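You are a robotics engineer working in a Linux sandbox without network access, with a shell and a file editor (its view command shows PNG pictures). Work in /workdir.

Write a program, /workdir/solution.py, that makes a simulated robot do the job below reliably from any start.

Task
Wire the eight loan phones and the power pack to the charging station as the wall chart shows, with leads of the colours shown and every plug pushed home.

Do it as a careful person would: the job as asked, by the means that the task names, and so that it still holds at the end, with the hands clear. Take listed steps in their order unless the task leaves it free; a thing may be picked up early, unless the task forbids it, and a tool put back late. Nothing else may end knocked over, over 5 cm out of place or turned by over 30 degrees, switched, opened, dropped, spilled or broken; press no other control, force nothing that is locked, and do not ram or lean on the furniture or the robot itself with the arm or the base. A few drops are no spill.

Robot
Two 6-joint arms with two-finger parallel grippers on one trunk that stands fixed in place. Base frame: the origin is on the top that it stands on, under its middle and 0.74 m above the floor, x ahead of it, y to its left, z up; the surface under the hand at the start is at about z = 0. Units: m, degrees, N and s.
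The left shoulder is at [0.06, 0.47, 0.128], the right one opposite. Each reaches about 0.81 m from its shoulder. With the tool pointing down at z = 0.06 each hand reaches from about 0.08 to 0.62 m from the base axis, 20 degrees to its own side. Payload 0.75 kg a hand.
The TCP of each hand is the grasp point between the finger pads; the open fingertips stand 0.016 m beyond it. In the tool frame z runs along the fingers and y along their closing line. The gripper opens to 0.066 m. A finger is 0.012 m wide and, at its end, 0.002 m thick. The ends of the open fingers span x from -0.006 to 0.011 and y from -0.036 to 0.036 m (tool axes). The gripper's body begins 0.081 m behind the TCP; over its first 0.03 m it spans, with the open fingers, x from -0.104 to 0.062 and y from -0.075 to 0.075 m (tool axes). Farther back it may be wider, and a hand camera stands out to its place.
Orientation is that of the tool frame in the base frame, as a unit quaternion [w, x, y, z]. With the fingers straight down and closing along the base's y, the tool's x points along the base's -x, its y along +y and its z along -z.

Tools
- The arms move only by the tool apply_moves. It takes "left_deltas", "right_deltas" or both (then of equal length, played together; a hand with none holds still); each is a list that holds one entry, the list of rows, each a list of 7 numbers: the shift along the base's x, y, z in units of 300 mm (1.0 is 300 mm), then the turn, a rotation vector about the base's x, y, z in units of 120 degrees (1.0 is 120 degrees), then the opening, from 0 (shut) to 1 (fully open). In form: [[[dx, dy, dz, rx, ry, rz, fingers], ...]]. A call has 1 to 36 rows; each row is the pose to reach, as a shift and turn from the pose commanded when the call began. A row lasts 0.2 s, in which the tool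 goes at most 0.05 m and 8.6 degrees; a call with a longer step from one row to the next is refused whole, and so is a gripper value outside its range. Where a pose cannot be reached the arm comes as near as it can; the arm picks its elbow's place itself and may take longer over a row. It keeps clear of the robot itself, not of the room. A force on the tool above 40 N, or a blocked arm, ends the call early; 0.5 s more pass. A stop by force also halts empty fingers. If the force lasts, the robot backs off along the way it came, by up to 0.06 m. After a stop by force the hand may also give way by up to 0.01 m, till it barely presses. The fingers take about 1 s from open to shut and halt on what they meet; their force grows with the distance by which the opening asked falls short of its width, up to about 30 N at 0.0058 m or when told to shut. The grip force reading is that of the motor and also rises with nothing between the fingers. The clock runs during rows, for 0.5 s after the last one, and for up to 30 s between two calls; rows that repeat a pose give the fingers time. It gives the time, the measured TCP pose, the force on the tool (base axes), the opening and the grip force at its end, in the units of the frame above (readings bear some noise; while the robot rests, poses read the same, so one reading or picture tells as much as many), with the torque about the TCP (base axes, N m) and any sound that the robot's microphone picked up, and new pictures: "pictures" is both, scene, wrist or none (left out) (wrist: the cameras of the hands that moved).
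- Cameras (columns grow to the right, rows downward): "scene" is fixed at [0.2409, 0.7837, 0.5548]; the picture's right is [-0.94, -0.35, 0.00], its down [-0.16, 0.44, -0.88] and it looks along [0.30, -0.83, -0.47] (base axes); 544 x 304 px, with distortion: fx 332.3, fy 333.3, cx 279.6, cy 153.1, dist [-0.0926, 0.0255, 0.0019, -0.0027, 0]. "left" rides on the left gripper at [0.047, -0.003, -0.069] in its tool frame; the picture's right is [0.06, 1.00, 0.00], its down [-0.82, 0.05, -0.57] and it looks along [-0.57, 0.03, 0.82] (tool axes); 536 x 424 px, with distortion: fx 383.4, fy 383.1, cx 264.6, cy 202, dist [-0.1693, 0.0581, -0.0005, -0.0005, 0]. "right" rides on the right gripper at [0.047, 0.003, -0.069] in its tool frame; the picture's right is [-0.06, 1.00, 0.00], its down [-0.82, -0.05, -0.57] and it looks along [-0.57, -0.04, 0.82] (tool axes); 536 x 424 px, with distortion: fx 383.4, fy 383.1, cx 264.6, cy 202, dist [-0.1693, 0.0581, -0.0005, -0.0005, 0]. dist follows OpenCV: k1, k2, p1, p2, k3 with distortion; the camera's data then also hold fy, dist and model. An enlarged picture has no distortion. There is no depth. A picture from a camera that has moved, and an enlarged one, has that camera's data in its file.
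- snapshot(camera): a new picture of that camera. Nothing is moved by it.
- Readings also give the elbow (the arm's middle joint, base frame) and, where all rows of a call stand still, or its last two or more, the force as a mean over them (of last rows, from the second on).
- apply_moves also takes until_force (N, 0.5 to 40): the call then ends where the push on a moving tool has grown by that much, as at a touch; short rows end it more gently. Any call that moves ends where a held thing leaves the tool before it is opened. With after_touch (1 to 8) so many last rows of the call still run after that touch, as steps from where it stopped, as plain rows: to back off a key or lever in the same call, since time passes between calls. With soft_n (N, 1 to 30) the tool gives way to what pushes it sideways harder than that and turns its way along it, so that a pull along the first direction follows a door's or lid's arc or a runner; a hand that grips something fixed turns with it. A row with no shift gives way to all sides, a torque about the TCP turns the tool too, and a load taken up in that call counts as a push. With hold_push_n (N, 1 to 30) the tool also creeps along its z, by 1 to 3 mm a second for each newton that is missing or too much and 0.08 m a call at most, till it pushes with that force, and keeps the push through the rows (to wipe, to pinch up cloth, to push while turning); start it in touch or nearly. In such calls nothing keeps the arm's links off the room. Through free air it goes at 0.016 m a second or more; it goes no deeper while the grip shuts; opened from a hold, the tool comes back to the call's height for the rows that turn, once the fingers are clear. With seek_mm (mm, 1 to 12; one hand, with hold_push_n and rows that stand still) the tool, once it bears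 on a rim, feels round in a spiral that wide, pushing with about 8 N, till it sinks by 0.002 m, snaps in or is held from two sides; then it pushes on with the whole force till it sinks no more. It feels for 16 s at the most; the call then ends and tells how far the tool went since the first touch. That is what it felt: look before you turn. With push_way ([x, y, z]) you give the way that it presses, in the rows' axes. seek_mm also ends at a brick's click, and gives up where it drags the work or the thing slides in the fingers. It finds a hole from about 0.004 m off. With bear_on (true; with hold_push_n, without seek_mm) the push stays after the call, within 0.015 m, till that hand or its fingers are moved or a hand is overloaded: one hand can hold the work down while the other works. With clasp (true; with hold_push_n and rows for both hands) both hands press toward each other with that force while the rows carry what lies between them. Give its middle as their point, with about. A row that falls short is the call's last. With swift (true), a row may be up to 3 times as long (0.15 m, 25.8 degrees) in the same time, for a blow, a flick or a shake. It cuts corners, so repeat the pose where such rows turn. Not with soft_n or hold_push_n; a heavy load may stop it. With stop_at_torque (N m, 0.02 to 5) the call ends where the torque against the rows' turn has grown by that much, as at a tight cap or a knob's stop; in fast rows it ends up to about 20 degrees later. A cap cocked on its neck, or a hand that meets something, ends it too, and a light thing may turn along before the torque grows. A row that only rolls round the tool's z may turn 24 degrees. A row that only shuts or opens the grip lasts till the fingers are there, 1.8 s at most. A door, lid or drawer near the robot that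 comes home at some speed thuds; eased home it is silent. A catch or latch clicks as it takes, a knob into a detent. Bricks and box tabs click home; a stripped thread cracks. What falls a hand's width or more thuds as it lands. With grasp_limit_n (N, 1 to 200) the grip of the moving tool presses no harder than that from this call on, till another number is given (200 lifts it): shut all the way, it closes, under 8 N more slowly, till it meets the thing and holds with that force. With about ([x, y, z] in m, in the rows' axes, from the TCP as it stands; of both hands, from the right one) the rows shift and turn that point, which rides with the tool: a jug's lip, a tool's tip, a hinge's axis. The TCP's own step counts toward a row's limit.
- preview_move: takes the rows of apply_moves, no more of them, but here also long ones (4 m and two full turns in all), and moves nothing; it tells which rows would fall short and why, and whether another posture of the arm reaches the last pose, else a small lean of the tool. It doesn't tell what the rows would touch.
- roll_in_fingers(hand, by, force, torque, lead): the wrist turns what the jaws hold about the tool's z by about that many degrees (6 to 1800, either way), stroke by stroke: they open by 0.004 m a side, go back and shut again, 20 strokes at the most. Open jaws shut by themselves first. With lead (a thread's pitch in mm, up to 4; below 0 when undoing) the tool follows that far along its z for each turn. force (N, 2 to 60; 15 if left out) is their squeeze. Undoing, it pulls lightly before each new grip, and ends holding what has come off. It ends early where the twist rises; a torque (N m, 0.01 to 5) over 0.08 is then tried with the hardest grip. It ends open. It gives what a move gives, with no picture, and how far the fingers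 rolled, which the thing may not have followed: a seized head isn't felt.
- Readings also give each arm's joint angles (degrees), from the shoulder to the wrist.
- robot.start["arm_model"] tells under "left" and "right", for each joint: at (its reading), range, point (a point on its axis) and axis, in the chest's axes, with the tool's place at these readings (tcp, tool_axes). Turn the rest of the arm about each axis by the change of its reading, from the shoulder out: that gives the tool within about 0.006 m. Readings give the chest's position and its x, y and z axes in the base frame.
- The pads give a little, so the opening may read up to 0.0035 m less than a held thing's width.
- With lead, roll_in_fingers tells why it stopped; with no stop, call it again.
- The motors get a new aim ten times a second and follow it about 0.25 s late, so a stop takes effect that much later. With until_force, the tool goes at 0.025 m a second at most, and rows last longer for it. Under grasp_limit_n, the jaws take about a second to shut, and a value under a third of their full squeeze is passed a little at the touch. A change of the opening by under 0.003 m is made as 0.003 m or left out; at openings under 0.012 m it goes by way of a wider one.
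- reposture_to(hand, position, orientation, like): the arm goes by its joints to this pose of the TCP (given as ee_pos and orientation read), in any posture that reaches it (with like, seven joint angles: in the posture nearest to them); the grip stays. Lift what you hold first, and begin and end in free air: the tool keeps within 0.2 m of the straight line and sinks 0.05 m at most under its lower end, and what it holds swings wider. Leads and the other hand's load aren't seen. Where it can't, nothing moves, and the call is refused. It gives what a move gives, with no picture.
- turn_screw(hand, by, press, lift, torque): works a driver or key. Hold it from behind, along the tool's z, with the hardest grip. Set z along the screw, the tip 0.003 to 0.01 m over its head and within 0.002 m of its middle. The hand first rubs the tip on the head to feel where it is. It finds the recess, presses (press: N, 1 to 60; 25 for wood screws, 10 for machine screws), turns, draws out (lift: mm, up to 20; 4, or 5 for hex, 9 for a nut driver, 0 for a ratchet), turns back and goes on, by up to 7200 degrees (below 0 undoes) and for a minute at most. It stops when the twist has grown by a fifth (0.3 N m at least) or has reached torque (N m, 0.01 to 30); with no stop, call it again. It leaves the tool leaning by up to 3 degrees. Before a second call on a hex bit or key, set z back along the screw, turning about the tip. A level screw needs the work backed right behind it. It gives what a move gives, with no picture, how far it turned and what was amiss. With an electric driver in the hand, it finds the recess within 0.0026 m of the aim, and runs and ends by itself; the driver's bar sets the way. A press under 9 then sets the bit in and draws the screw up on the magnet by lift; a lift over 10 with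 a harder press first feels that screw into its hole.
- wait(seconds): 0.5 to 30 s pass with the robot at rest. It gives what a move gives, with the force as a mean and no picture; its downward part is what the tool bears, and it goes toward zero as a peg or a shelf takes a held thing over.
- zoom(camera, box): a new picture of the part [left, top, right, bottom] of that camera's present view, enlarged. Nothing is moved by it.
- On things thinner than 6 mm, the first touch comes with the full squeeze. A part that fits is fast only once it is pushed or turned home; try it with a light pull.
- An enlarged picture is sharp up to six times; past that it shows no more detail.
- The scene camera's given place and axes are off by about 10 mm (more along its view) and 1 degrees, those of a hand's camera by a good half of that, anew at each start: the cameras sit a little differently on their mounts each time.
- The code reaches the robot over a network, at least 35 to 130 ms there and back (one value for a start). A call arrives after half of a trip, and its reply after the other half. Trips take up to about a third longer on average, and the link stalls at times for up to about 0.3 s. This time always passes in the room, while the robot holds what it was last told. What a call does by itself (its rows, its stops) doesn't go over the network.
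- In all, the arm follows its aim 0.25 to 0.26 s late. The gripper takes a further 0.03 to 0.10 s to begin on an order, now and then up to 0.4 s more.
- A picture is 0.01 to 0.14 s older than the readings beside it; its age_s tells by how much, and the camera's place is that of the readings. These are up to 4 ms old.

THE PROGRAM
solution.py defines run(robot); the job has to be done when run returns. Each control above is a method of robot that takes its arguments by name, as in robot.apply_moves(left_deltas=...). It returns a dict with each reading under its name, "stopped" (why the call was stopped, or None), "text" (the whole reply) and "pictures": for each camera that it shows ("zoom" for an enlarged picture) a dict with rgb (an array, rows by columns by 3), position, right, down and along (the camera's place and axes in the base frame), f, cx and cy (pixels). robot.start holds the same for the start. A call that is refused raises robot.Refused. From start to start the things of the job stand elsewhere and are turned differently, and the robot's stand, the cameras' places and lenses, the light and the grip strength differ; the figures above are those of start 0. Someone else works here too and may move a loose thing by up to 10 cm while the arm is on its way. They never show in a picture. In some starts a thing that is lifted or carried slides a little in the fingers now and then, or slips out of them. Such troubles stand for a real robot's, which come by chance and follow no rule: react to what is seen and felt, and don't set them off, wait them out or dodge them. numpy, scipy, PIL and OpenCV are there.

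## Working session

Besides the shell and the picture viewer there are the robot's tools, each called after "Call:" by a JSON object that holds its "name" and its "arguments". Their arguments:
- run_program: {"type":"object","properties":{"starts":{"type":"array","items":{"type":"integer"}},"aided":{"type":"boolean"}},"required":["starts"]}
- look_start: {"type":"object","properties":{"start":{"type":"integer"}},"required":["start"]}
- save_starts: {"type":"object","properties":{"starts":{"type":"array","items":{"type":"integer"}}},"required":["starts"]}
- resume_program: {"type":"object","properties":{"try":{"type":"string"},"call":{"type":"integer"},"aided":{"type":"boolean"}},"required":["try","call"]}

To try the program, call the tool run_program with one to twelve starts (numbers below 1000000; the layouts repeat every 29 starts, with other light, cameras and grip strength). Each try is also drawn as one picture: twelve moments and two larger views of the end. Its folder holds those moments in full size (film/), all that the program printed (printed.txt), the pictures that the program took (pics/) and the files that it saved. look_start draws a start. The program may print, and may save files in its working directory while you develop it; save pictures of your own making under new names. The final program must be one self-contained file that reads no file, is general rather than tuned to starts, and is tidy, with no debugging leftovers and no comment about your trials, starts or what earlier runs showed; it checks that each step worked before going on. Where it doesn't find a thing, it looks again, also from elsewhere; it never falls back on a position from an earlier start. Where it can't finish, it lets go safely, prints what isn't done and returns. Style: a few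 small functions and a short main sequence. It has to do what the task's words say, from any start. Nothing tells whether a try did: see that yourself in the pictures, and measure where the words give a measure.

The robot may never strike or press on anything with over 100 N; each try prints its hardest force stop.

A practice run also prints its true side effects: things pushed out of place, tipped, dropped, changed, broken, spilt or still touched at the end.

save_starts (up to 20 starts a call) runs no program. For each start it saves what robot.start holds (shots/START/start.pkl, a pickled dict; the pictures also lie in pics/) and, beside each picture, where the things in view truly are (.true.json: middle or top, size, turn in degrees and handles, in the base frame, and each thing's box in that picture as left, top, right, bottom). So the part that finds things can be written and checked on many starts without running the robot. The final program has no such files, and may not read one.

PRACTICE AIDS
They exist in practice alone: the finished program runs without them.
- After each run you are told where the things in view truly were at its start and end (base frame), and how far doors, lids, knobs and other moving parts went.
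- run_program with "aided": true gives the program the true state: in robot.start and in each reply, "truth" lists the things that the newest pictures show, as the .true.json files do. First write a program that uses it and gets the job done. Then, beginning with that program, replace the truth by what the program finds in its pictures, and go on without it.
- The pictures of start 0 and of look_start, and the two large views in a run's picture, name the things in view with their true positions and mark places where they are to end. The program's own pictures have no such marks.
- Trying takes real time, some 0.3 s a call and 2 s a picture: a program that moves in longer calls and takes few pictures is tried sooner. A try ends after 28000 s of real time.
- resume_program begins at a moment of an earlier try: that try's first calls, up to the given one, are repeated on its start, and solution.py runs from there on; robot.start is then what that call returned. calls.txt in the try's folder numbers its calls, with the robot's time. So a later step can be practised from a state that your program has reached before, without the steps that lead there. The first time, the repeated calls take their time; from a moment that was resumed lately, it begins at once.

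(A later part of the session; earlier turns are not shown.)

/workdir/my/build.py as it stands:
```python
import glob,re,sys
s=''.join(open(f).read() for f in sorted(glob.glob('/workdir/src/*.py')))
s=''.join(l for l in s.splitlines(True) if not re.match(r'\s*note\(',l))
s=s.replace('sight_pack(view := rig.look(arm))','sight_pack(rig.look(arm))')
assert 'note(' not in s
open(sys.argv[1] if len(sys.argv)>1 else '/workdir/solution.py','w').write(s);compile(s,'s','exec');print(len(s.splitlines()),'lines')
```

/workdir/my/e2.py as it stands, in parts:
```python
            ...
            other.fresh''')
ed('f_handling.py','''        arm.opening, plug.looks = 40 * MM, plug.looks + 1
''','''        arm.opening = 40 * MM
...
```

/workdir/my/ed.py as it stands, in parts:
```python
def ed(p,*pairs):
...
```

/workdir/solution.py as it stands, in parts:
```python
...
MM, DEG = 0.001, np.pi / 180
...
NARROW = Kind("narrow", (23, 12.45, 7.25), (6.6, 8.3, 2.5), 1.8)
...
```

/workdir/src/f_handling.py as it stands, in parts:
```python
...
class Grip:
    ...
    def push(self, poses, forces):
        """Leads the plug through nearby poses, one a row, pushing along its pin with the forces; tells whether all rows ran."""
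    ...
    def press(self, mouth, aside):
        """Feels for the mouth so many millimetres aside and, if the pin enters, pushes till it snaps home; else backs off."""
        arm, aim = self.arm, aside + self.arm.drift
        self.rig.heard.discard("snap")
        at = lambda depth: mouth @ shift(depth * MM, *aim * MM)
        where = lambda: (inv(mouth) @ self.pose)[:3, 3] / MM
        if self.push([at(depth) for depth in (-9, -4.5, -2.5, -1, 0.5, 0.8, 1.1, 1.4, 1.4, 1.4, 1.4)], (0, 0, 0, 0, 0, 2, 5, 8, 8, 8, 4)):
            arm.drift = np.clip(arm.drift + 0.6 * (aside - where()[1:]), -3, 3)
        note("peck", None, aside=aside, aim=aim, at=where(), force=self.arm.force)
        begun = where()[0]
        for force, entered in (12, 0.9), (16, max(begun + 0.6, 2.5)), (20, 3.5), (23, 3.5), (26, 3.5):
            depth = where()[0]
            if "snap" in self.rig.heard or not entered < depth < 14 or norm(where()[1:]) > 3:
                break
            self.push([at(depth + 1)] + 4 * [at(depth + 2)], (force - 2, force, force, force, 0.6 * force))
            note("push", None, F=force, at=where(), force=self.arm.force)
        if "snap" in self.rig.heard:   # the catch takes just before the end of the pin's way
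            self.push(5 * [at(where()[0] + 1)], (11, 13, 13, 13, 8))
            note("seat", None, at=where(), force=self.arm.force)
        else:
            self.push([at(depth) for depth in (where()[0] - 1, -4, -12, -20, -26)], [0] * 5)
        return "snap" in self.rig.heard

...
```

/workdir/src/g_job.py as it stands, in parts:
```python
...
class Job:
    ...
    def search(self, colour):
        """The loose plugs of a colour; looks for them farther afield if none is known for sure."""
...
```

```bash
cd /workdir; cat > my/t31.py <<'E'
import re,glob,sys,numpy as np
np.set_printoptions(precision=1,suppress=True,linewidth=200)
R=[];other=0
v=lambda k,l:np.array(re.search(k+r'=\[(.*?)\]',l)[1].split(),float)
for d in sorted(glob.glob('/workdir/runs/'+sys.argv[1]+'_*')):
    stop=False
    for l in open(d+'/out.txt'):
        if 'reply' in l: stop|='force' in l;continue
        if ' seat ' in l: cur=(v(' at',l)[0]-v(' at',last)[0],np.linalg.norm(v('force',last)),np.linalg.norm(v('force',l)),laststop,stop)
        elif ' push ' in l or ' peck ' in l: last,laststop=l,stop
        elif stop: other+=1;print(d[-8:],l[:60].strip())
        if m:=re.search(r'SEATED name=(.*)',l): R.append((d[-3:],'wide' if 'port' in m[1] else 'narrow' if 'phone' in m[1] else 'barrel',*cur))
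        stop=False
for s in sorted({r[0] for r in R}):
    for k in 'wide','narrow':
        A=np.array([r[2:] for r in R if r[:2]==(s,k)],float);print(s,k,'advance',np.percentile(A[:,0],[0,50,100]),'end force before/after',np.median(A[:,1:3],0),'stops',A[:,3:].sum(0))
E
python my/t31.py 054; grep -m1 "reply.*force" runs/054_start199/out.txt | cut -c1-330
```

```text
start210 517 1024s TROUBLE text=a move was cut short
198 wide advance [-0.   0.1  1.6] end force before/after [17.4 21.6] stops [0. 0.]
198 narrow advance [-0.1  0.1  0.3] end force before/after [17.3 24.3] stops [0. 2.]
199 wide advance [-0.1  0.1  1.5] end force before/after [16.8 22.9] stops [2. 3.]
199 narrow advance [0.1 0.3 1.6] end force before/after [19.   8.2] stops [2. 6.]
200 wide advance [-0.1  0.1  0.4] end force before/after [21.  22.2] stops [0. 0.]
200 narrow advance [-0.1  0.2  1.3] end force before/after [17.9 22.8] stops [1. 2.]
201 wide advance [0.  0.1 0.2] end force before/after [21.5 24.2] stops [0. 0.]
201 narrow advance [-0.2  0.1  0.2] end force before/after [18.6 20.7] stops [0. 2.]
202 wide advance [0.  0.2 0.8] end force before/after [18.9 25.2] stops [1. 0.]
202 narrow advance [-0.3  0.1  0.3] end force before/after [16.9 11.6] stops [2. 6.]
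210 wide advance [0.  0.1 0.3] end force before/after [18.6 25. ] stops [0. 0.]
210 narrow advance [0.  0.2 0.4] end force before/after [18.4 26.1] stops [0. 0.]
215 wide advance [0.  0.1 0.2] end force before/after [21.6 23.5] stops [1. 0.]
215 narrow advance [-0.1  0.2  1. ] end force before/after [19.7 29.1] stops [1. 1.]
216 wide advance [0.  0.1 1.6] end force before/after [15.1 27.2] stops [1. 2.]
216 narrow advance [0.  0.2 0.4] end force before/after [15.5  4.6] stops [1. 7.]
150 286s    reply text=stopped in row 5 (left hand): the force on the tool passed its limit at 40 N (the readings are from after the stop); the commanded pose is now the measured one
```

```bash
cd /workdir/my; python - <<'E'
from ed import ed
ed('f_handling.py','''            self.push(5 * [at(where()[0] + 1)], (11, 13, 13, 13, 8))
''','''            self.push(5 * [at(where()[0] + 0.5)], swell(10 if self.kind is NARROW else 13))
''','''(force - 2, force, force, force, 0.6 * force))''','''swell(force))''',
'''        where = lambda: (inv(mouth) @ self.pose)[:3, 3] / MM
''','''        where = lambda: (inv(mouth) @ self.pose)[:3, 3] / MM
        swell = lambda force: (force - 2, force, force, force, 0.6 * force)
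''')
E
python lint.py; python build.py; rm -rf src_v13; cp -r ../src src_v13; cp ../solution.py final_v13.py; grep -n -A24 "def press" ../solution.py | cut -c1-170
```

```text
attrs? {'random': 155, 'as_matrix': 273, 'Refused': 356, 'as_rotvec': 42, 'start': 351}
unused ['LABEL', 'SOCKET', 'VOLTS']
1474 lines
1159:    def press(self, mouth, aside):
1160-        """Feels for the mouth so many millimetres aside and, if the pin enters, pushes till it snaps home; else backs off."""
1161-        arm, aim = self.arm, aside + self.arm.drift
1162-        self.rig.heard.discard("snap")
1163-        at = lambda depth: mouth @ shift(depth * MM, *aim * MM)
1164-        where = lambda: (inv(mouth) @ self.pose)[:3, 3] / MM
1165-        swell = lambda force: (force - 2, force, force, force, 0.6 * force)
1166-        if self.push([at(depth) for depth in (-9, -4.5, -2.5, -1, 0.5, 0.8, 1.1, 1.4, 1.4, 1.4, 1.4)], (0, 0, 0, 0, 0, 2, 5, 8, 8, 8, 4)):
1167-            arm.drift = np.clip(arm.drift + 0.6 * (aside - where()[1:]), -3, 3)
1168-        begun = where()[0]
1169-        for force, entered in (12, 0.9), (16, max(begun + 0.6, 2.5)), (20, 3.5), (23, 3.5), (26, 3.5):
1170-            depth = where()[0]
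1171-            if "snap" in self.rig.heard or not entered < depth < 14 or norm(where()[1:]) > 3:
1172-                break
1173-            self.push([at(depth + 1)] + 4 * [at(depth + 2)], swell(force))
1174-        if "snap" in self.rig.heard:   # the catch takes just before the end of the pin's way
1175-            self.push(5 * [at(where()[0] + 0.5)], swell(10 if self.kind is NARROW else 13))
1176-        else:
1177-            self.push([at(depth) for depth in (where()[0] - 1, -4, -12, -20, -26)], [0] * 5)
1178-        return "snap" in self.rig.heard
1179-
1180-    def insert(self, socket):
1181-        asides = (0, 0), (0, 0), (0, -1), (0, 1), (1, 0), (-1, 0), (0, -2), (0, 2)
1182-        for aside, distance in zip(asides, itertools.cycle((14 * MM, 16 * MM))):
1183-            self.rig.move({self.arm: [socket.pose @ shift(-self.kind.pin[0] - distance) @ inv(self.held)]}, 6 * MM, 1)
```

Call:
{"name": "run_program", "arguments": {"starts": [217,218,219,220,221,222,223,224,225,226,227,228]}}

```text
start 217: the program ran to its end; ended at 1098 s after 564 calls; force stops 7, the hardest at 40 N; side effects: none; picture: runs/055_start217/film.png
truly, at the start (base frame, m): white lead middle [0.265, 0.375, 0.002]; wide plug middle [0.36, 0.38, 0.004], turned -100.0 degrees; narrow plug middle [0.353, 0.34, 0.004], turned -100.0 degrees; red lead middle [0.246, 0.244, 0.003]; wide plug middle [0.338, 0.277, 0.004], turned -78.0 degrees; narrow plug middle [0.335, 0.247, 0.004], turned -73.0 degrees; white lead middle [0.239, 0.197, 0.003]; wide plug middle [0.333, 0.195, 0.004], turned -102.0 degrees; narrow plug middle [0.327, 0.162, 0.004], turned -100.0 degrees; red lead middle [0.276, 0.097, 0.002]; wide plug middle [0.368, 0.124, 0.004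], turned -86.0 degrees; narrow plug middle [0.37, 0.084, 0.004], turned -86.0 degrees; red lead middle [0.276, 0.012, 0.002]; wide plug middle [0.364, 0.048, 0.004], turned -80.0 degrees; narrow plug middle [0.371, 0.009, 0.004], turned -80.0 degrees; white lead middle [0.256, -0.056, 0.002]
truly, at the end (base frame, m): white lead middle [0.357, 0.26, 0.022]; wide plug middle [0.407, 0.312, 0.028], turned -88.0 degrees; narrow plug middle [0.459, 0.246, 0.067], turned -88.0 degrees; red lead middle [0.362, 0.058, 0.023]; wide plug middle [0.414, 0.108, 0.028], turned -88.0 degrees; narrow plug middle [0.467, 0.042, 0.067], turned -88.0 degrees; white lead middle [0.359, 0.192, 0.022]; wide plug middle [0.409, 0.244, 0.028], turned -88.0 degrees; narrow plug middle [0.462, 0.177, 0.067], turned -88.0 degrees; red lead middle [0.366, 0.099, 0.038]; wide plug middle [0.417, 0.04, 0.028], turned -88.0 degrees; narrow plug middle [0.464, 0.109, 0.067], turned -88.0 degrees; red lead middle [0.362, 0.258, 0.039]; wide plug middle [0.412, 0.176, 0.028], turned -88.0 degrees; narrow plug middle [0.457, 0.314, 0.067], turned -88.0 degrees; white lead middle [0.372, -0.146, 0.024]
All leads are wired and their plugs are home.

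start 218: the program ran to its end; ended at 1019 s after 541 calls; force stops 2, the hardest at 40 N; side effects: none; picture: runs/055_start218/film.png
truly, at the start (base frame, m): white lead middle [0.228, 0.263, 0.002]; wide plug middle [0.31, 0.31, 0.004], turned -72.0 degrees; narrow plug middle [0.322, 0.272, 0.004], turned -73.0 degrees; red lead middle [0.172, 0.23, 0.003]; wide plug middle [0.266, 0.207, 0.005], turned -112.0 degrees; white lead middle [0.215, 0.139, 0.002]; wide plug middle [0.31, 0.146, 0.004], turned -99.0 degrees; narrow plug middle [0.304, 0.106, 0.004], turned -99.0 degrees; red lead middle [0.233, 0.049, 0.002]; wide plug middle [0.326, 0.07, 0.004], turned -90.0 degrees; narrow plug middle [0.326, 0.03, 0.004], turned -90.0 degrees; red lead middle [0.211, -0.036, 0.002]; wide plug middle [0.302, -0.008, 0.004], turned -86.0 degrees; narrow plug middle [0.305, -0.048, 0.004], turned -86.0 degrees; white lead middle [0.228, -0.105, 0.002]; wide plug middle [0.32, -0.083, 0.004], turned -89.0 degrees
truly, at the end (base frame, m): white lead middle [0.312, 0.218, 0.022]; red lead middle [0.317, 0.015, 0.023]; white lead middle [0.314, 0.15, 0.022]; red lead middle [0.32, 0.056, 0.041]; wide plug middle [0.371, -0.002, 0.028], turned -89.0 degrees; narrow plug middle [0.419, 0.067, 0.067], turned -88.0 degrees; red lead middle [0.318, 0.215, 0.039]; white lead middle [0.325, -0.189, 0.023]; white lead middle [0.329, -0.125, 0.038]; wide plug middle [0.377, -0.207, 0.028], turned -88.0 degrees; red lead middle [0.324, -0.124, 0.024]; black lead middle [0.288, -0.312, 0.014]; round plug middle [0.378, -0.264, 0.028], turned -88.0 degrees; round plug middle [0.379, -0.364, 0.028], turned -95.0 degrees; power pack middle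 [0.476, -0.373, 0.048], turned -95.0 degrees; loan phone middle [0.495, 0.273, 0.068], turned -88.0 degrees
All leads are wired and their plugs are home.

start 219: the program ran to its end; ended at 1089 s after 576 calls; force stops 9, the hardest at 40 N; side effects: none; picture: runs/055_start219/film.png
truly, at the start (base frame, m): white lead middle [0.23, 0.232, 0.002]; wide plug middle [0.32, 0.261, 0.004], turned -84.0 degrees; narrow plug middle [0.324, 0.221, 0.004], turned -84.0 degrees; red lead middle [0.234, 0.16, 0.002]; wide plug middle [0.326, 0.185, 0.004], turned -87.0 degrees; narrow plug middle [0.328, 0.145, 0.004], turned -87.0 degrees; white lead middle [0.289, 0.114, 0.002]; wide plug middle [0.386, 0.114, 0.004], turned -111.0 degrees; narrow plug middle [0.371, 0.077, 0.004], turned -111.0 degrees; red lead middle [0.277, -0.044, 0.003]; wide plug middle [0.351, 0.013, 0.004], turned -63.0 degrees; narrow plug middle [0.365, -0.009, 0.004], turned -60.0 degrees; red lead middle [0.278, -0.085, 0.003]; wide plug middle [0.369, -0.062, 0.005], turned -89.0 degrees; narrow plug middle [0.373, -0.099, 0.004], turned -87.0 degrees; white lead middle [0.289, -0.145, 0.002]
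truly, at the end (base frame, m): white lead middle [0.365, 0.165, 0.023]; wide plug middle [0.417, 0.215, 0.028], turned -90.0 degrees; narrow plug middle [0.468, 0.147, 0.067], turned -90.0 degrees; red lead middle [0.369, 0.003, 0.039]; wide plug middle [0.418, -0.057, 0.028], turned -90.0 degrees; narrow plug middle [0.468, 0.011, 0.067], turned -90.0 degrees; white lead middle [0.377, 0.09, 0.02]; wide plug middle [0.418, 0.147, 0.028], turned -89.0 degrees; narrow plug middle [0.468, 0.08, 0.067], turned -90.0 degrees; red lead middle [0.37, -0.041, 0.024]; wide plug middle [0.418, 0.012, 0.028], turned -90.0 degrees; narrow plug middle [0.468, -0.056, 0.067], turned -90.0 degrees; red lead middle [0.371, 0.163, 0.039]; wide plug middle [0.418, 0.08, 0.028], turned -90.0 degrees; narrow plug middle [0.467, 0.215, 0.067], turned -89.0 degrees; white lead middle [0.368, -0.242, 0.023]
Setback: the plug has shifted in the fingers.
All leads are wired and their plugs are home.

start 220: the program ran to its end; ended at 1095 s after 586 calls; force stops 2, the hardest at 40 N; side effects: none; picture: runs/055_start220/film.png
truly, at the start (base frame, m): white lead middle [0.185, 0.298, 0.002]; wide plug middle [0.28, 0.298, 0.004], turned -102.0 degrees; red lead middle [0.106, 0.18, 0.002]; wide plug middle [0.198, 0.207, 0.004], turned -86.0 degrees; white lead middle [0.203, 0.136, 0.002]; wide plug middle [0.296, 0.158, 0.004], turned -89.0 degrees; narrow plug middle [0.295, 0.118, 0.004], turned -90.0 degrees; red lead middle [0.163, 0.049, 0.002]; wide plug middle [0.255, 0.072, 0.004], turned -88.0 degrees; red lead middle [0.195, -0.032, 0.002]; wide plug middle [0.286, -0.002, 0.004], turned -84.0 degrees; white lead middle [0.183, -0.103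, 0.002]; wide plug middle [0.276, -0.082, 0.004], turned -90.0 degrees; white lead middle [0.191, -0.184, 0.002]; wide plug middle [0.283, -0.159, 0.004], turned -87.0 degrees; red lead middle [0.138, -0.274, 0.002]
truly, at the end (base frame, m): white lead middle [0.276, 0.209, 0.022]; red lead middle [0.273, 0.007, 0.022]; wide plug middle [0.326, 0.055, 0.028], turned -91.0 degrees; narrow plug middle [0.375, -0.014, 0.067], turned -91.0 degrees; white lead middle [0.274, 0.143, 0.022]; wide plug middle [0.327, 0.191, 0.028], turned -91.0 degrees; narrow plug middle [0.376, 0.123, 0.067], turned -91.0 degrees; red lead middle [0.278, 0.048, 0.034]; wide plug middle [0.325, -0.013, 0.028], turned -91.0 degrees; narrow plug middle [0.375, 0.054, 0.067], turned -90.0 degrees; red lead middle [0.281, 0.207, 0.039]; wide plug middle [0.326, 0.123, 0.028], turned -91.0 degrees; white lead middle [0.272, -0.197, 0.023]; wide plug middle [0.323, -0.149, 0.028], turned -91.0 degrees; narrow plug middle [0.373, -0.217, 0.067], turned -91.0 degrees; white lead middle [0.278, -0.134, 0.037]
All leads are wired and their plugs are home.

start 221: the program ran to its end; ended at 1079 s after 561 calls; force stops 9, the hardest at 40 N; side effects: none; picture: runs/055_start221/film.png
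truly, at the start (base frame, m): white lead middle [0.292, 0.392, 0.002]; wide plug middle [0.385, 0.373, 0.004], turned -114.0 degrees; narrow plug middle [0.368, 0.337, 0.004], turned -114.0 degrees; red lead middle [0.311, 0.321, 0.002]; wide plug middle [0.4, 0.286, 0.004], turned -124.0 degrees; narrow plug middle [0.377, 0.253, 0.004], turned -124.0 degrees; white lead middle [0.274, 0.188, 0.002]; wide plug middle [0.366, 0.211, 0.004], turned -88.0 degrees; narrow plug middle [0.367, 0.171, 0.004], turned -88.0 degrees; red lead middle [0.312, 0.128, 0.002]; wide plug middle [0.407, 0.127, 0.004], turned -103.0 degrees; narrow plug middle [0.398, 0.088, 0.004], turned -103.0 degrees; red lead middle [0.269, 0.047, 0.002]; wide plug middle [0.364, 0.043, 0.004], turned -104.0 degrees; narrow plug middle [0.354, 0.005, 0.004], turned -104.0 degrees; white lead middle [0.298, -0.057, 0.004]
truly, at the end (base frame, m): white lead middle [0.387, 0.267, 0.022]; wide plug middle [0.439, 0.317, 0.028], turned -91.0 degrees; narrow plug middle [0.489, 0.248, 0.067], turned -90.0 degrees; red lead middle [0.39, 0.061, 0.023]; wide plug middle [0.439, 0.113, 0.028], turned -90.0 degrees; white lead middle [0.388, 0.198, 0.022]; wide plug middle [0.439, 0.249, 0.028], turned -90.0 degrees; narrow plug middle [0.489, 0.18, 0.067], turned -90.0 degrees; red lead middle [0.39, -0.075, 0.023]; wide plug middle [0.44, -0.023, 0.028], turned -90.0 degrees; narrow plug middle [0.49, -0.091, 0.067], turned -90.0 degrees; red lead middle [0.393, 0.264, 0.039]; wide plug middle [0.439, 0.181, 0.028], turned -90.0 degrees; narrow plug middle [0.489, 0.316, 0.067], turned -89.0 degrees; white lead middle [0.387, -0.139, 0.023]; wide plug middle [0.44, -0.092, 0.028], turned -90.0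 degrees
All leads are wired and their plugs are home.

start 222: the program ran to its end; ended at 1197 s after 639 calls; force stops 3, the hardest at 40 N; side effects: none; picture: runs/055_start222/film.png
truly, at the start (base frame, m): white lead middle [0.12, 0.292, 0.002]; wide plug middle [0.203, 0.339, 0.004], turned -73.0 degrees; narrow plug middle [0.214, 0.3, 0.004], turned -73.0 degrees; red lead middle [0.238, 0.288, 0.002]; wide plug middle [0.314, 0.349, 0.004], turned -80.0 degrees; narrow plug middle [0.321, 0.31, 0.004], turned -80.0 degrees; white lead middle [0.203, 0.196, 0.002]; wide plug middle [0.295, 0.22, 0.004], turned -88.0 degrees; narrow plug middle [0.296, 0.18, 0.004], turned -88.0 degrees; red lead middle [0.146, 0.088, 0.002]; wide plug middle [0.236, 0.127, 0.004], turned -77.0 degrees; narrow plug middle [0.238, 0.087, 0.004], turned -77.0 degrees; red lead middle [0.167, 0.036, 0.003]; wide plug middle [0.26, 0.05, 0.004], turned -95.0 degrees; narrow plug middle [0.259, 0.009, 0.004], turned -92.0 degrees; white lead middle [0.147, -0.048, 0.002]
truly, at the end (base frame, m): white lead middle [0.308, 0.195, 0.022]; wide plug middle [0.36, 0.243, 0.028], turned -90.0 degrees; narrow plug middle [0.41, 0.175, 0.067], turned -91.0 degrees; red lead middle [0.318, 0.032, 0.025]; wide plug middle [0.359, 0.108, 0.028], turned -90.0 degrees; narrow plug middle [0.408, 0.039, 0.067], turned -90.0 degrees; white lead middle [0.308, 0.262, 0.023]; wide plug middle [0.361, 0.311, 0.028], turned -91.0 degrees; narrow plug middle [0.41, 0.243, 0.067], turned -91.0 degrees; red lead middle [0.317, 0.107, 0.028]; wide plug middle [0.359, 0.04, 0.028], turned -91.0 degrees; narrow plug middle [0.409, 0.107, 0.067], turned -90.0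 degrees; red lead middle [0.314, 0.259, 0.038]; wide plug middle [0.36, 0.176, 0.028], turned -91.0 degrees; narrow plug middle [0.411, 0.31, 0.067], turned -90.0 degrees; white lead middle [0.306, -0.144, 0.023]
Setback: the plug had to be laid down again.
All leads are wired and their plugs are home.

start 223: the program ran to its end; ended at 1095 s after 566 calls; force stops 7, the hardest at 40 N; side effects: none; picture: runs/055_start223/film.png
truly, at the start (base frame, m): white lead middle [0.259, 0.315, 0.002]; wide plug middle [0.347, 0.351, 0.004], turned -80.0 degrees; narrow plug middle [0.354, 0.312, 0.004], turned -80.0 degrees; wide plug middle [0.273, 0.216, 0.004], turned -93.0 degrees; narrow plug middle [0.271, 0.176, 0.004], turned -93.0 degrees; white lead middle [0.269, 0.197, 0.004]; wide plug middle [0.362, 0.213, 0.004], turned -94.0 degrees; narrow plug middle [0.359, 0.173, 0.004], turned -94.0 degrees; red lead middle [0.264, 0.079, 0.003]; wide plug middle [0.345, 0.123, 0.004], turned -73.0 degrees; narrow plug middle [0.358, 0.099, 0.004], turned -72.0 degrees; red lead middle [0.265, 0.043, 0.003]; wide plug middle [0.363, 0.04, 0.005], turned -101.0 degrees; narrow plug middle [0.349, 0.007, 0.004], turned -97.0 degrees; white lead middle [0.266, -0.062, 0.002]; wide plug middle [0.357, -0.037, 0.004], turned -87.0 degrees
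truly, at the end (base frame, m): white lead middle [0.362, 0.253, 0.022]; wide plug middle [0.409, 0.307, 0.028], turned -85.0 degrees; red lead middle [0.368, 0.25, 0.038]; wide plug middle [0.415, 0.239, 0.028], turned -85.0 degrees; red lead middle [0.381, 0.048, 0.023]; wide plug middle [0.427, 0.104, 0.028], turned -85.0 degrees; narrow plug middle [0.483, 0.04, 0.067], turned -85.0 degrees; wide plug middle [0.433, 0.036, 0.028], turned -85.0 degrees; narrow plug middle [0.477, 0.108, 0.067], turned -85.0 degrees; white lead middle [0.398, -0.089, 0.038]; white lead middle [0.399, -0.153, 0.023]; wide plug middle [0.445, -0.1, 0.028], turned -85.0 degrees; narrow plug middle [0.501, -0.163, 0.068], turned -85.0 degrees; red lead middle [0.395, -0.088, 0.024]; narrow plug middle [0.495, -0.094, 0.067], turned -85.0 degrees; black lead middle [0.363, -0.285, 0.014]
All leads are wired and their plugs are home.

start 224: the program ran to its end; ended at 1068 s after 559 calls; force stops 12, the hardest at 40 N; side effects: none; picture: runs/055_start224/film.png
truly, at the start (base frame, m): white lead middle [0.25, 0.247, 0.002]; wide plug middle [0.338, 0.282, 0.004], turned -81.0 degrees; narrow plug middle [0.344, 0.242, 0.004], turned -81.0 degrees; red lead middle [0.275, 0.145, 0.002]; wide plug middle [0.368, 0.168, 0.004], turned -88.0 degrees; narrow plug middle [0.369, 0.128, 0.004], turned -88.0 degrees; white lead middle [0.283, 0.075, 0.002]; wide plug middle [0.376, 0.096, 0.004], turned -90.0 degrees; narrow plug middle [0.376, 0.056, 0.004], turned -90.0 degrees; red lead middle [0.236, 0.004, 0.002]; wide plug middle [0.329, 0.025, 0.004], turned -90.0 degrees; narrow plug middle [0.328, -0.015, 0.004], turned -90.0 degrees; red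 lead middle [0.256, -0.077, 0.002]; wide plug middle [0.348, -0.052, 0.004], turned -87.0 degrees; narrow plug middle [0.35, -0.092, 0.004], turned -87.0 degrees; white lead middle [0.262, -0.149, 0.002]
truly, at the end (base frame, m): white lead middle [0.37, 0.162, 0.022]; red lead middle [0.381, -0.039, 0.023]; white lead middle [0.373, 0.094, 0.022]; red lead middle [0.38, -0.001, 0.043]; wide plug middle [0.435, -0.057, 0.028], turned -87.0 degrees; narrow plug middle [0.48, 0.014, 0.067], turned -87.0 degrees; red lead middle [0.375, 0.16, 0.039]; white lead middle [0.395, -0.244, 0.023]; wide plug middle [0.443, -0.193, 0.028], turned -86.0 degrees; white lead middle [0.396, -0.181, 0.038]; red lead middle [0.394, -0.181, 0.024]; black lead middle [0.349, -0.364, 0.011]; round plug middle [0.45, -0.318, 0.027], turned -87.0 degrees; round plug middle [0.427, -0.422, 0.027], turned -89.0 degrees; address label middle [0.311, 0.61, 0.075], turned -90.0 degrees; power pack middle [0.525, -0.422, 0.048], turned -90.0 degrees
truly, parts that move: brown mailer right inner wall turns from 90 (shut) to 0 (open) degrees: 0 at the start, 0 to 0 on the way, 0 at the end
All leads are wired and their plugs are home.

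start 225: the program ran to its end; ended at 1309 s after 709 calls; force stops 4, the hardest at 48 N; side effects: none; picture: runs/055_start225/film.png
truly, at the start (base frame, m): white lead middle [0.117, 0.304, 0.002]; wide plug middle [0.205, 0.339, 0.004], turned -80.0 degrees; red lead middle [0.11, 0.189, 0.002]; wide plug middle [0.199, 0.221, 0.004], turned -82.0 degrees; white lead middle [0.068, 0.08, 0.003]; wide plug middle [0.162, 0.094, 0.004], turned -94.0 degrees; red lead middle [0.133, 0.049, 0.002]; wide plug middle [0.226, 0.07, 0.004], turned -90.0 degrees; red lead middle [0.129, -0.017, 0.002]; white lead middle [0.133, -0.102, 0.002]; wide plug middle [0.226, -0.082, 0.004], turned -90.0 degrees; white lead middle [0.111, -0.18, 0.002]; wide plug middle [0.203, -0.158, 0.004], turned -89.0 degrees; red lead middle [0.111, -0.249, 0.002]; wide plug middle [0.206, -0.237, 0.004], turned -95.0 degrees; black lead middle [0.056, -0.327, 0.002]
truly, at the end (base frame, m): white lead middle [0.206, 0.207, 0.022]; wide plug middle [0.256, 0.259, 0.028], turned -89.0 degrees; red lead middle [0.211, 0.005, 0.022]; white lead middle [0.208, 0.139, 0.022]; wide plug middle [0.258, 0.191, 0.028], turned -88.0 degrees; red lead middle [0.215, 0.046, 0.036]; red lead middle [0.211, 0.204, 0.039]; white lead middle [0.222, -0.136, 0.038]; wide plug middle [0.271, -0.217, 0.028], turned -88.0 degrees; white lead middle [0.219, -0.201, 0.022]; narrow plug middle [0.321, -0.215, 0.067], turned -88.0 degrees; red lead middle [0.215, -0.132, 0.023]; black lead middle [0.178, -0.326, 0.012]; round plug middle [0.272, -0.275, 0.027], turned -89.0 degrees; round plug middle [0.263, -0.382, 0.028], turned -89.0 degrees; power pack middle [0.361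, -0.38, 0.048], turned -88.0 degrees
Setback: the fingers caught more than the plug.
Setback: the plug has shifted in the fingers.
Setback: the fingers caught more than the plug.
All leads are wired and their plugs are home.

start 226: the program ran to its end; ended at 1054 s after 547 calls; force stops 5, the hardest at 40 N; side effects: none; picture: runs/055_start226/film.png
truly, at the start (base frame, m): white lead middle [0.235, 0.346, 0.002]; wide plug middle [0.33, 0.347, 0.004], turned -102.0 degrees; narrow plug middle [0.322, 0.308, 0.004], turned -102.0 degrees; red lead middle [0.243, 0.214, 0.002]; wide plug middle [0.338, 0.222, 0.004], turned -97.0 degrees; narrow plug middle [0.333, 0.183, 0.004], turned -97.0 degrees; white lead middle [0.264, 0.113, 0.002]; wide plug middle [0.355, 0.141, 0.004], turned -85.0 degrees; narrow plug middle [0.358, 0.101, 0.004], turned -85.0 degrees; red lead middle [0.233, 0.049, 0.002]; wide plug middle [0.326, 0.07, 0.004], turned -90.0 degrees; narrow plug middle [0.326, 0.03, 0.004], turned -90.0 degrees; red lead middle [0.194, -0.025, 0.002]; wide plug middle [0.286, -0.002, 0.004], turned -88.0 degrees; narrow plug middle [0.287, -0.042, 0.004], turned -88.0 degrees; white lead middle [0.231, -0.103, 0.002]
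truly, at the end (base frame, m): white lead middle [0.332, 0.141, 0.022]; wide plug middle [0.383, 0.191, 0.028], turned -90.0 degrees; narrow plug middle [0.434, 0.123, 0.067], turned -90.0 degrees; red lead middle [0.333, 0.005, 0.022]; wide plug middle [0.384, 0.055, 0.028], turned -90.0 degrees; white lead middle [0.332, 0.208, 0.022]; narrow plug middle [0.434, 0.191, 0.067], turned -90.0 degrees; red lead middle [0.336, 0.048, 0.038]; wide plug middle [0.385, -0.013, 0.028], turned -90.0 degrees; narrow plug middle [0.434, 0.055, 0.067], turned -90.0 degrees; red lead middle [0.337, 0.207, 0.039]; wide plug middle [0.384, 0.124, 0.028], turned -90.0 degrees; white lead middle [0.335, -0.2, 0.022]; narrow plug middle [0.436, -0.216, 0.067], turned -90.0 degrees; white lead middle [0.34, -0.134, 0.037]; wide plug middle [0.386, -0.217, 0.028], turned -90.0 degrees
All leads are wired and their plugs are home.

start 227: the program ran to its end; ended at 1034 s after 545 calls; force stops 1, the hardest at 40 N; side effects: none; picture: runs/055_start227/film.png
truly, at the start (base frame, m): white lead middle [0.174, 0.319, 0.002]; wide plug middle [0.268, 0.333, 0.004], turned -94.0 degrees; narrow plug middle [0.265, 0.293, 0.004], turned -94.0 degrees; red lead middle [0.233, 0.251, 0.002]; wide plug middle [0.326, 0.272, 0.004], turned -90.0 degrees; narrow plug middle [0.326, 0.232, 0.004], turned -90.0 degrees; white lead middle [0.194, 0.167, 0.002]; wide plug middle [0.285, 0.197, 0.004], turned -84.0 degrees; narrow plug middle [0.288, 0.157, 0.004], turned -84.0 degrees; red lead middle [0.201, 0.078, 0.002]; wide plug middle [0.288, 0.118, 0.004], turned -78.0 degrees; narrow plug middle [0.296, 0.079, 0.004], turned -78.0 degrees; red lead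 middle [0.233, 0.023, 0.002]; wide plug middle [0.326, 0.044, 0.004], turned -90.0 degrees; narrow plug middle [0.326, 0.004, 0.004], turned -90.0 degrees; white lead middle [0.233, -0.053, 0.002]
truly, at the end (base frame, m): white lead middle [0.329, 0.272, 0.023]; wide plug middle [0.384, 0.319, 0.028], turned -93.0 degrees; narrow plug middle [0.43, 0.249, 0.067], turned -93.0 degrees; red lead middle [0.318, 0.07, 0.022]; wide plug middle [0.373, 0.116, 0.028], turned -93.0 degrees; narrow plug middle [0.42, 0.045, 0.067], turned -93.0 degrees; white lead middle [0.326, 0.204, 0.022]; wide plug middle [0.38, 0.251, 0.028], turned -93.0 degrees; narrow plug middle [0.427, 0.181, 0.067], turned -93.0 degrees; red lead middle [0.325, 0.111, 0.036]; wide plug middle [0.37, 0.048, 0.028], turned -93.0 degrees; narrow plug middle [0.424, 0.113, 0.067], turned -93.0 degrees; red lead middle [0.336, 0.269, 0.038]; wide plug middle [0.377, 0.184, 0.028], turned -94.0 degrees; narrow plug middle [0.434, 0.316, 0.067], turned -92.0 degrees; white lead middle [0.318, -0.071, 0.037]
All leads are wired and their plugs are home.

start 228: the program ran to its end; ended at 1230 s after 683 calls; force stops 23, the hardest at 40 N; side effects: none; picture: runs/055_start228/film.png
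truly, at the start (base frame, m): white lead middle [0.261, 0.277, 0.002]; wide plug middle [0.356, 0.286, 0.004], turned -97.0 degrees; narrow plug middle [0.35, 0.246, 0.004], turned -97.0 degrees; red lead middle [0.306, 0.189, 0.002]; wide plug middle [0.401, 0.191, 0.004], turned -101.0 degrees; narrow plug middle [0.393, 0.152, 0.004], turned -101.0 degrees; white lead middle [0.304, 0.079, 0.002]; wide plug middle [0.393, 0.114, 0.004], turned -81.0 degrees; narrow plug middle [0.399, 0.075, 0.004], turned -81.0 degrees; red lead middle [0.287, 0.007, 0.002]; wide plug middle [0.381, 0.024, 0.004], turned -92.0 degrees; narrow plug middle [0.379, -0.016, 0.004], turned -92.0 degrees; red lead middle [0.262, -0.058, 0.003]; wide plug middle [0.358, -0.052, 0.004], turned -94.0 degrees; narrow plug middle [0.351, -0.068, 0.004], turned -83.0 degrees; white lead middle [0.263, -0.11, 0.003]
truly, at the end (base frame, m): white lead middle [0.378, 0.162, 0.023]; wide plug middle [0.43, 0.214, 0.028], turned -88.0 degrees; narrow plug middle [0.482, 0.147, 0.067], turned -88.0 degrees; red lead middle [0.39, -0.045, 0.023]; wide plug middle [0.436, 0.01, 0.028], turned -88.0 degrees; narrow plug middle [0.488, -0.057, 0.067], turned -88.0 degrees; white lead middle [0.381, 0.093, 0.022]; wide plug middle [0.432, 0.145, 0.028], turned -87.0 degrees; narrow plug middle [0.484, 0.079, 0.067], turned -89.0 degrees; red lead middle [0.384, 0.159, 0.039]; wide plug middle [0.434, 0.078, 0.028], turned -88.0 degrees; narrow plug middle [0.48, 0.215, 0.067], turned -88.0 degrees; red lead middle [0.386, -0.001, 0.04]; wide plug middle [0.438, -0.059, 0.028], turned -88.0 degrees; narrow plug middle [0.486, 0.012, 0.067], turned -88.0 degrees; white lead middle [0.393, -0.244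, 0.023]
Setback: the plug has shifted in the fingers.
Setback: the plug has shifted in the fingers.
All leads are wired and their plugs are home.
```

```bash
cd /workdir; cmp solution.py my/final_v13.py && echo same; wc -l solution.py; python my/ends2.py 055; ls -la my/m.png; cat my/ends2.py
```

```text
same
1474 solution.py
(1000, 1280, 3)
-rw-r--r-- 1 agent agent 3368649 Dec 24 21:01 my/m.png
import sys;sys.path.insert(0,'/workdir/my')
from st import *
from PIL import Image
rows=[];big=[]
for d in sorted(glob.glob(f'/workdir/runs/{sys.argv[1]}_*')):
    f=sorted(glob.glob(d+'/pics/*.png'),key=lambda x:int(os.path.basename(x).split('_')[0]))[-24:]
    rows+=[cv2.resize(np.array(Image.open(x).convert('RGB').resize((536,424)))[::-1,::-1][50:330,160:380],(80,100),interpolation=cv2.INTER_AREA) for x in f]
    big.append(np.array(Image.open(d+'/film.png').convert('RGB')))
show(rows,24,1);print(big[0].shape)
```

View /workdir/my/m.png

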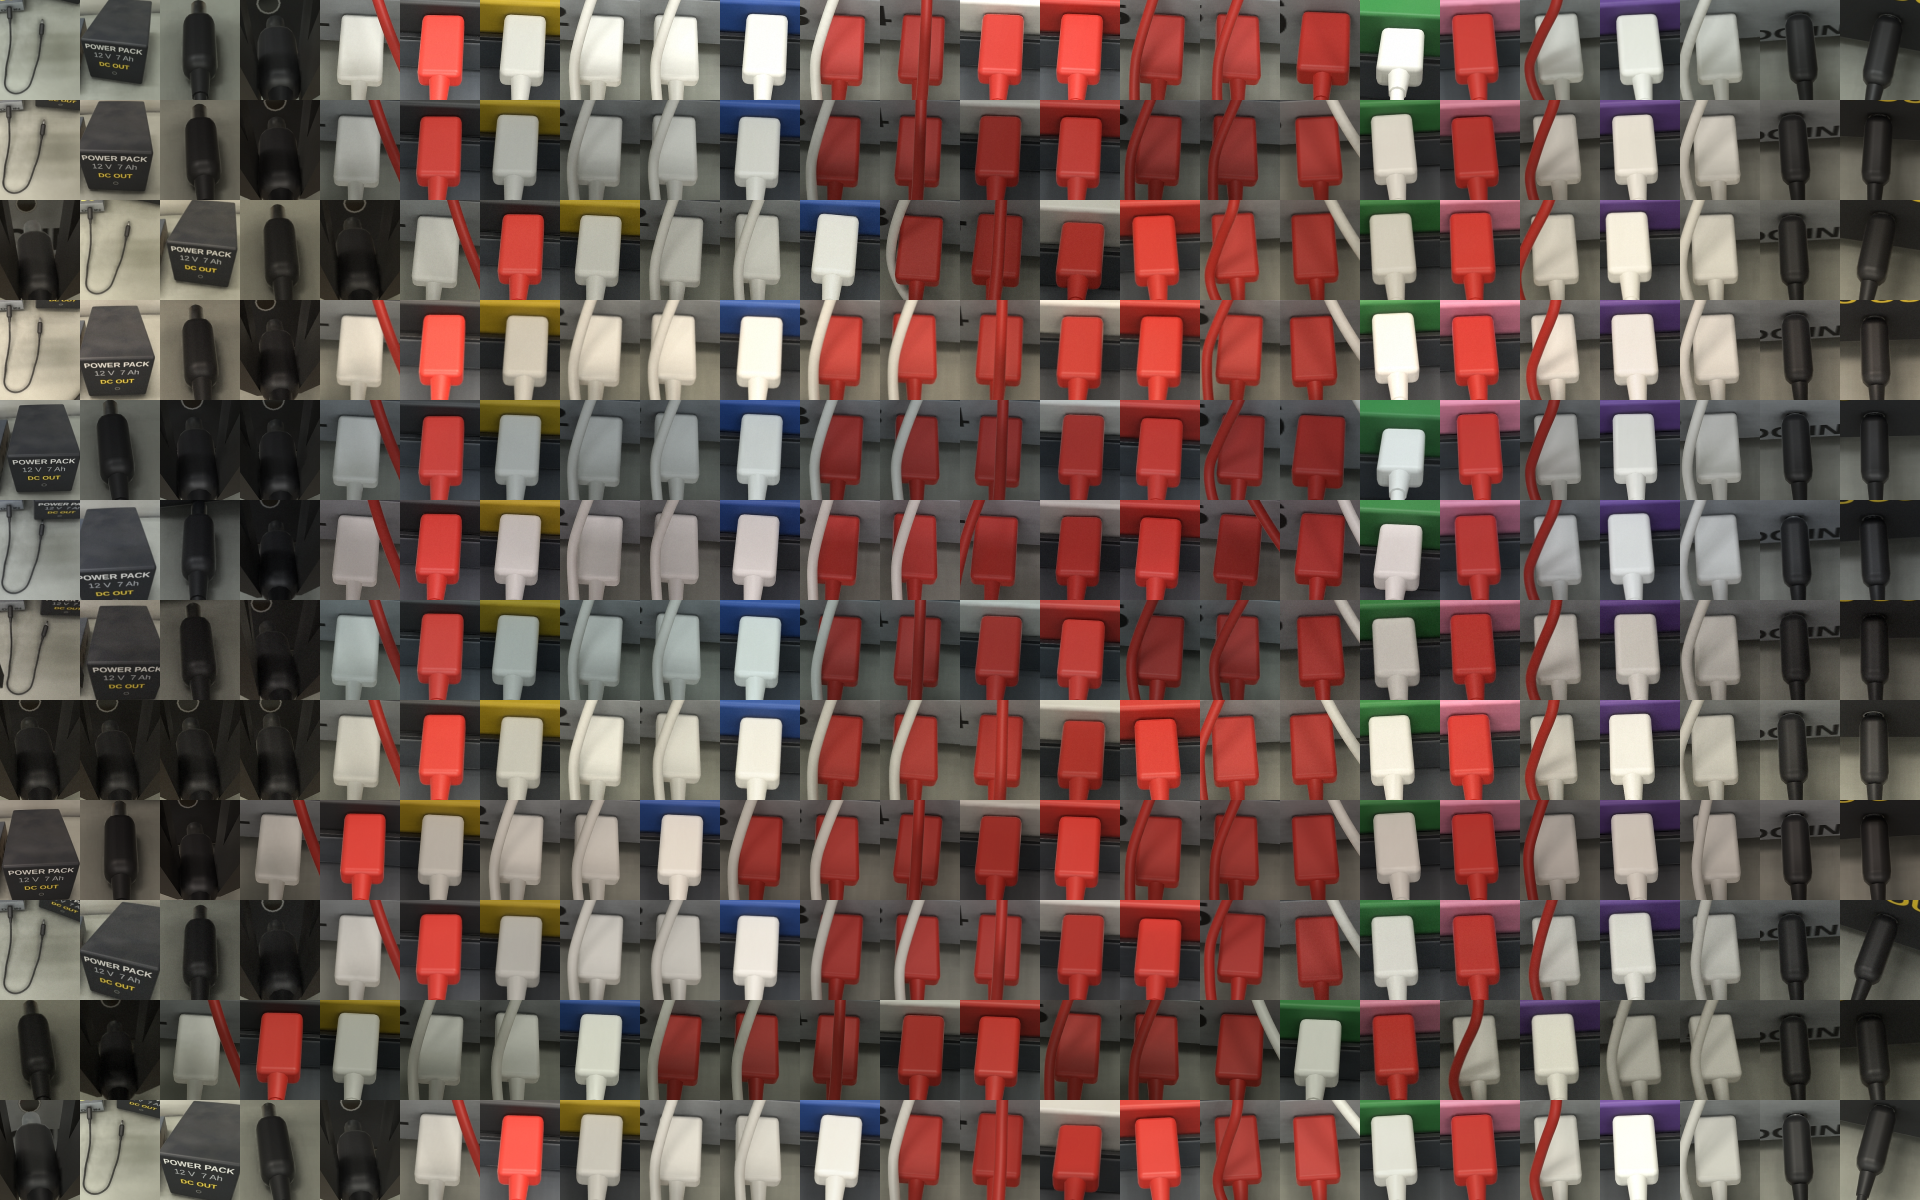

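```bash
cd /workdir; ls -d runs/055_*; ls runs/055_*217*; for d in runs/055_*; do echo == $d; cat $d/printed.txt | tail -8; tail -1 $d/calls.txt | cut -c1-200; done
```

```text
runs/055_start217
runs/055_start218
runs/055_start219
runs/055_start220
runs/055_start221
runs/055_start222
runs/055_start223
runs/055_start224
runs/055_start225
runs/055_start226
runs/055_start227
runs/055_start228
calls.txt
film
film.png
pics
printed.txt
solution.py
== runs/055_start217
All leads are wired and their plugs are home.
564 1098.4 s apply_moves
== runs/055_start218
All leads are wired and their plugs are home.
541 1019.3 s apply_moves
== runs/055_start219
Setback: the plug has shifted in the fingers.
All leads are wired and their plugs are home.
576 1089.0 s apply_moves
== runs/055_start220
All leads are wired and their plugs are home.
586 1095.3 s apply_moves
== runs/055_start221
All leads are wired and their plugs are home.
561 1078.8 s apply_moves
== runs/055_start222
Setback: the plug had to be laid down again.
All leads are wired and their plugs are home.
639 1196.5 s apply_moves
== runs/055_start223
All leads are wired and their plugs are home.
566 1095.2 s apply_moves
== runs/055_start224
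All leads are wired and their plugs are home.
559 1068.0 s apply_moves
== runs/055_start225
Setback: the fingers caught more than the plug.
Setback: the plug has shifted in the fingers.
Setback: the fingers caught more than the plug.
All leads are wired and their plugs are home.
709 1308.9 s apply_moves
== runs/055_start226
All leads are wired and their plugs are home.
547 1053.5 s apply_moves
== runs/055_start227
All leads are wired and their plugs are home.
545 1034.1 s apply_moves
== runs/055_start228
Setback: the plug has shifted in the fingers.
Setback: the plug has shifted in the fingers.
All leads are wired and their plugs are home.
683 1230.3 s apply_moves
```

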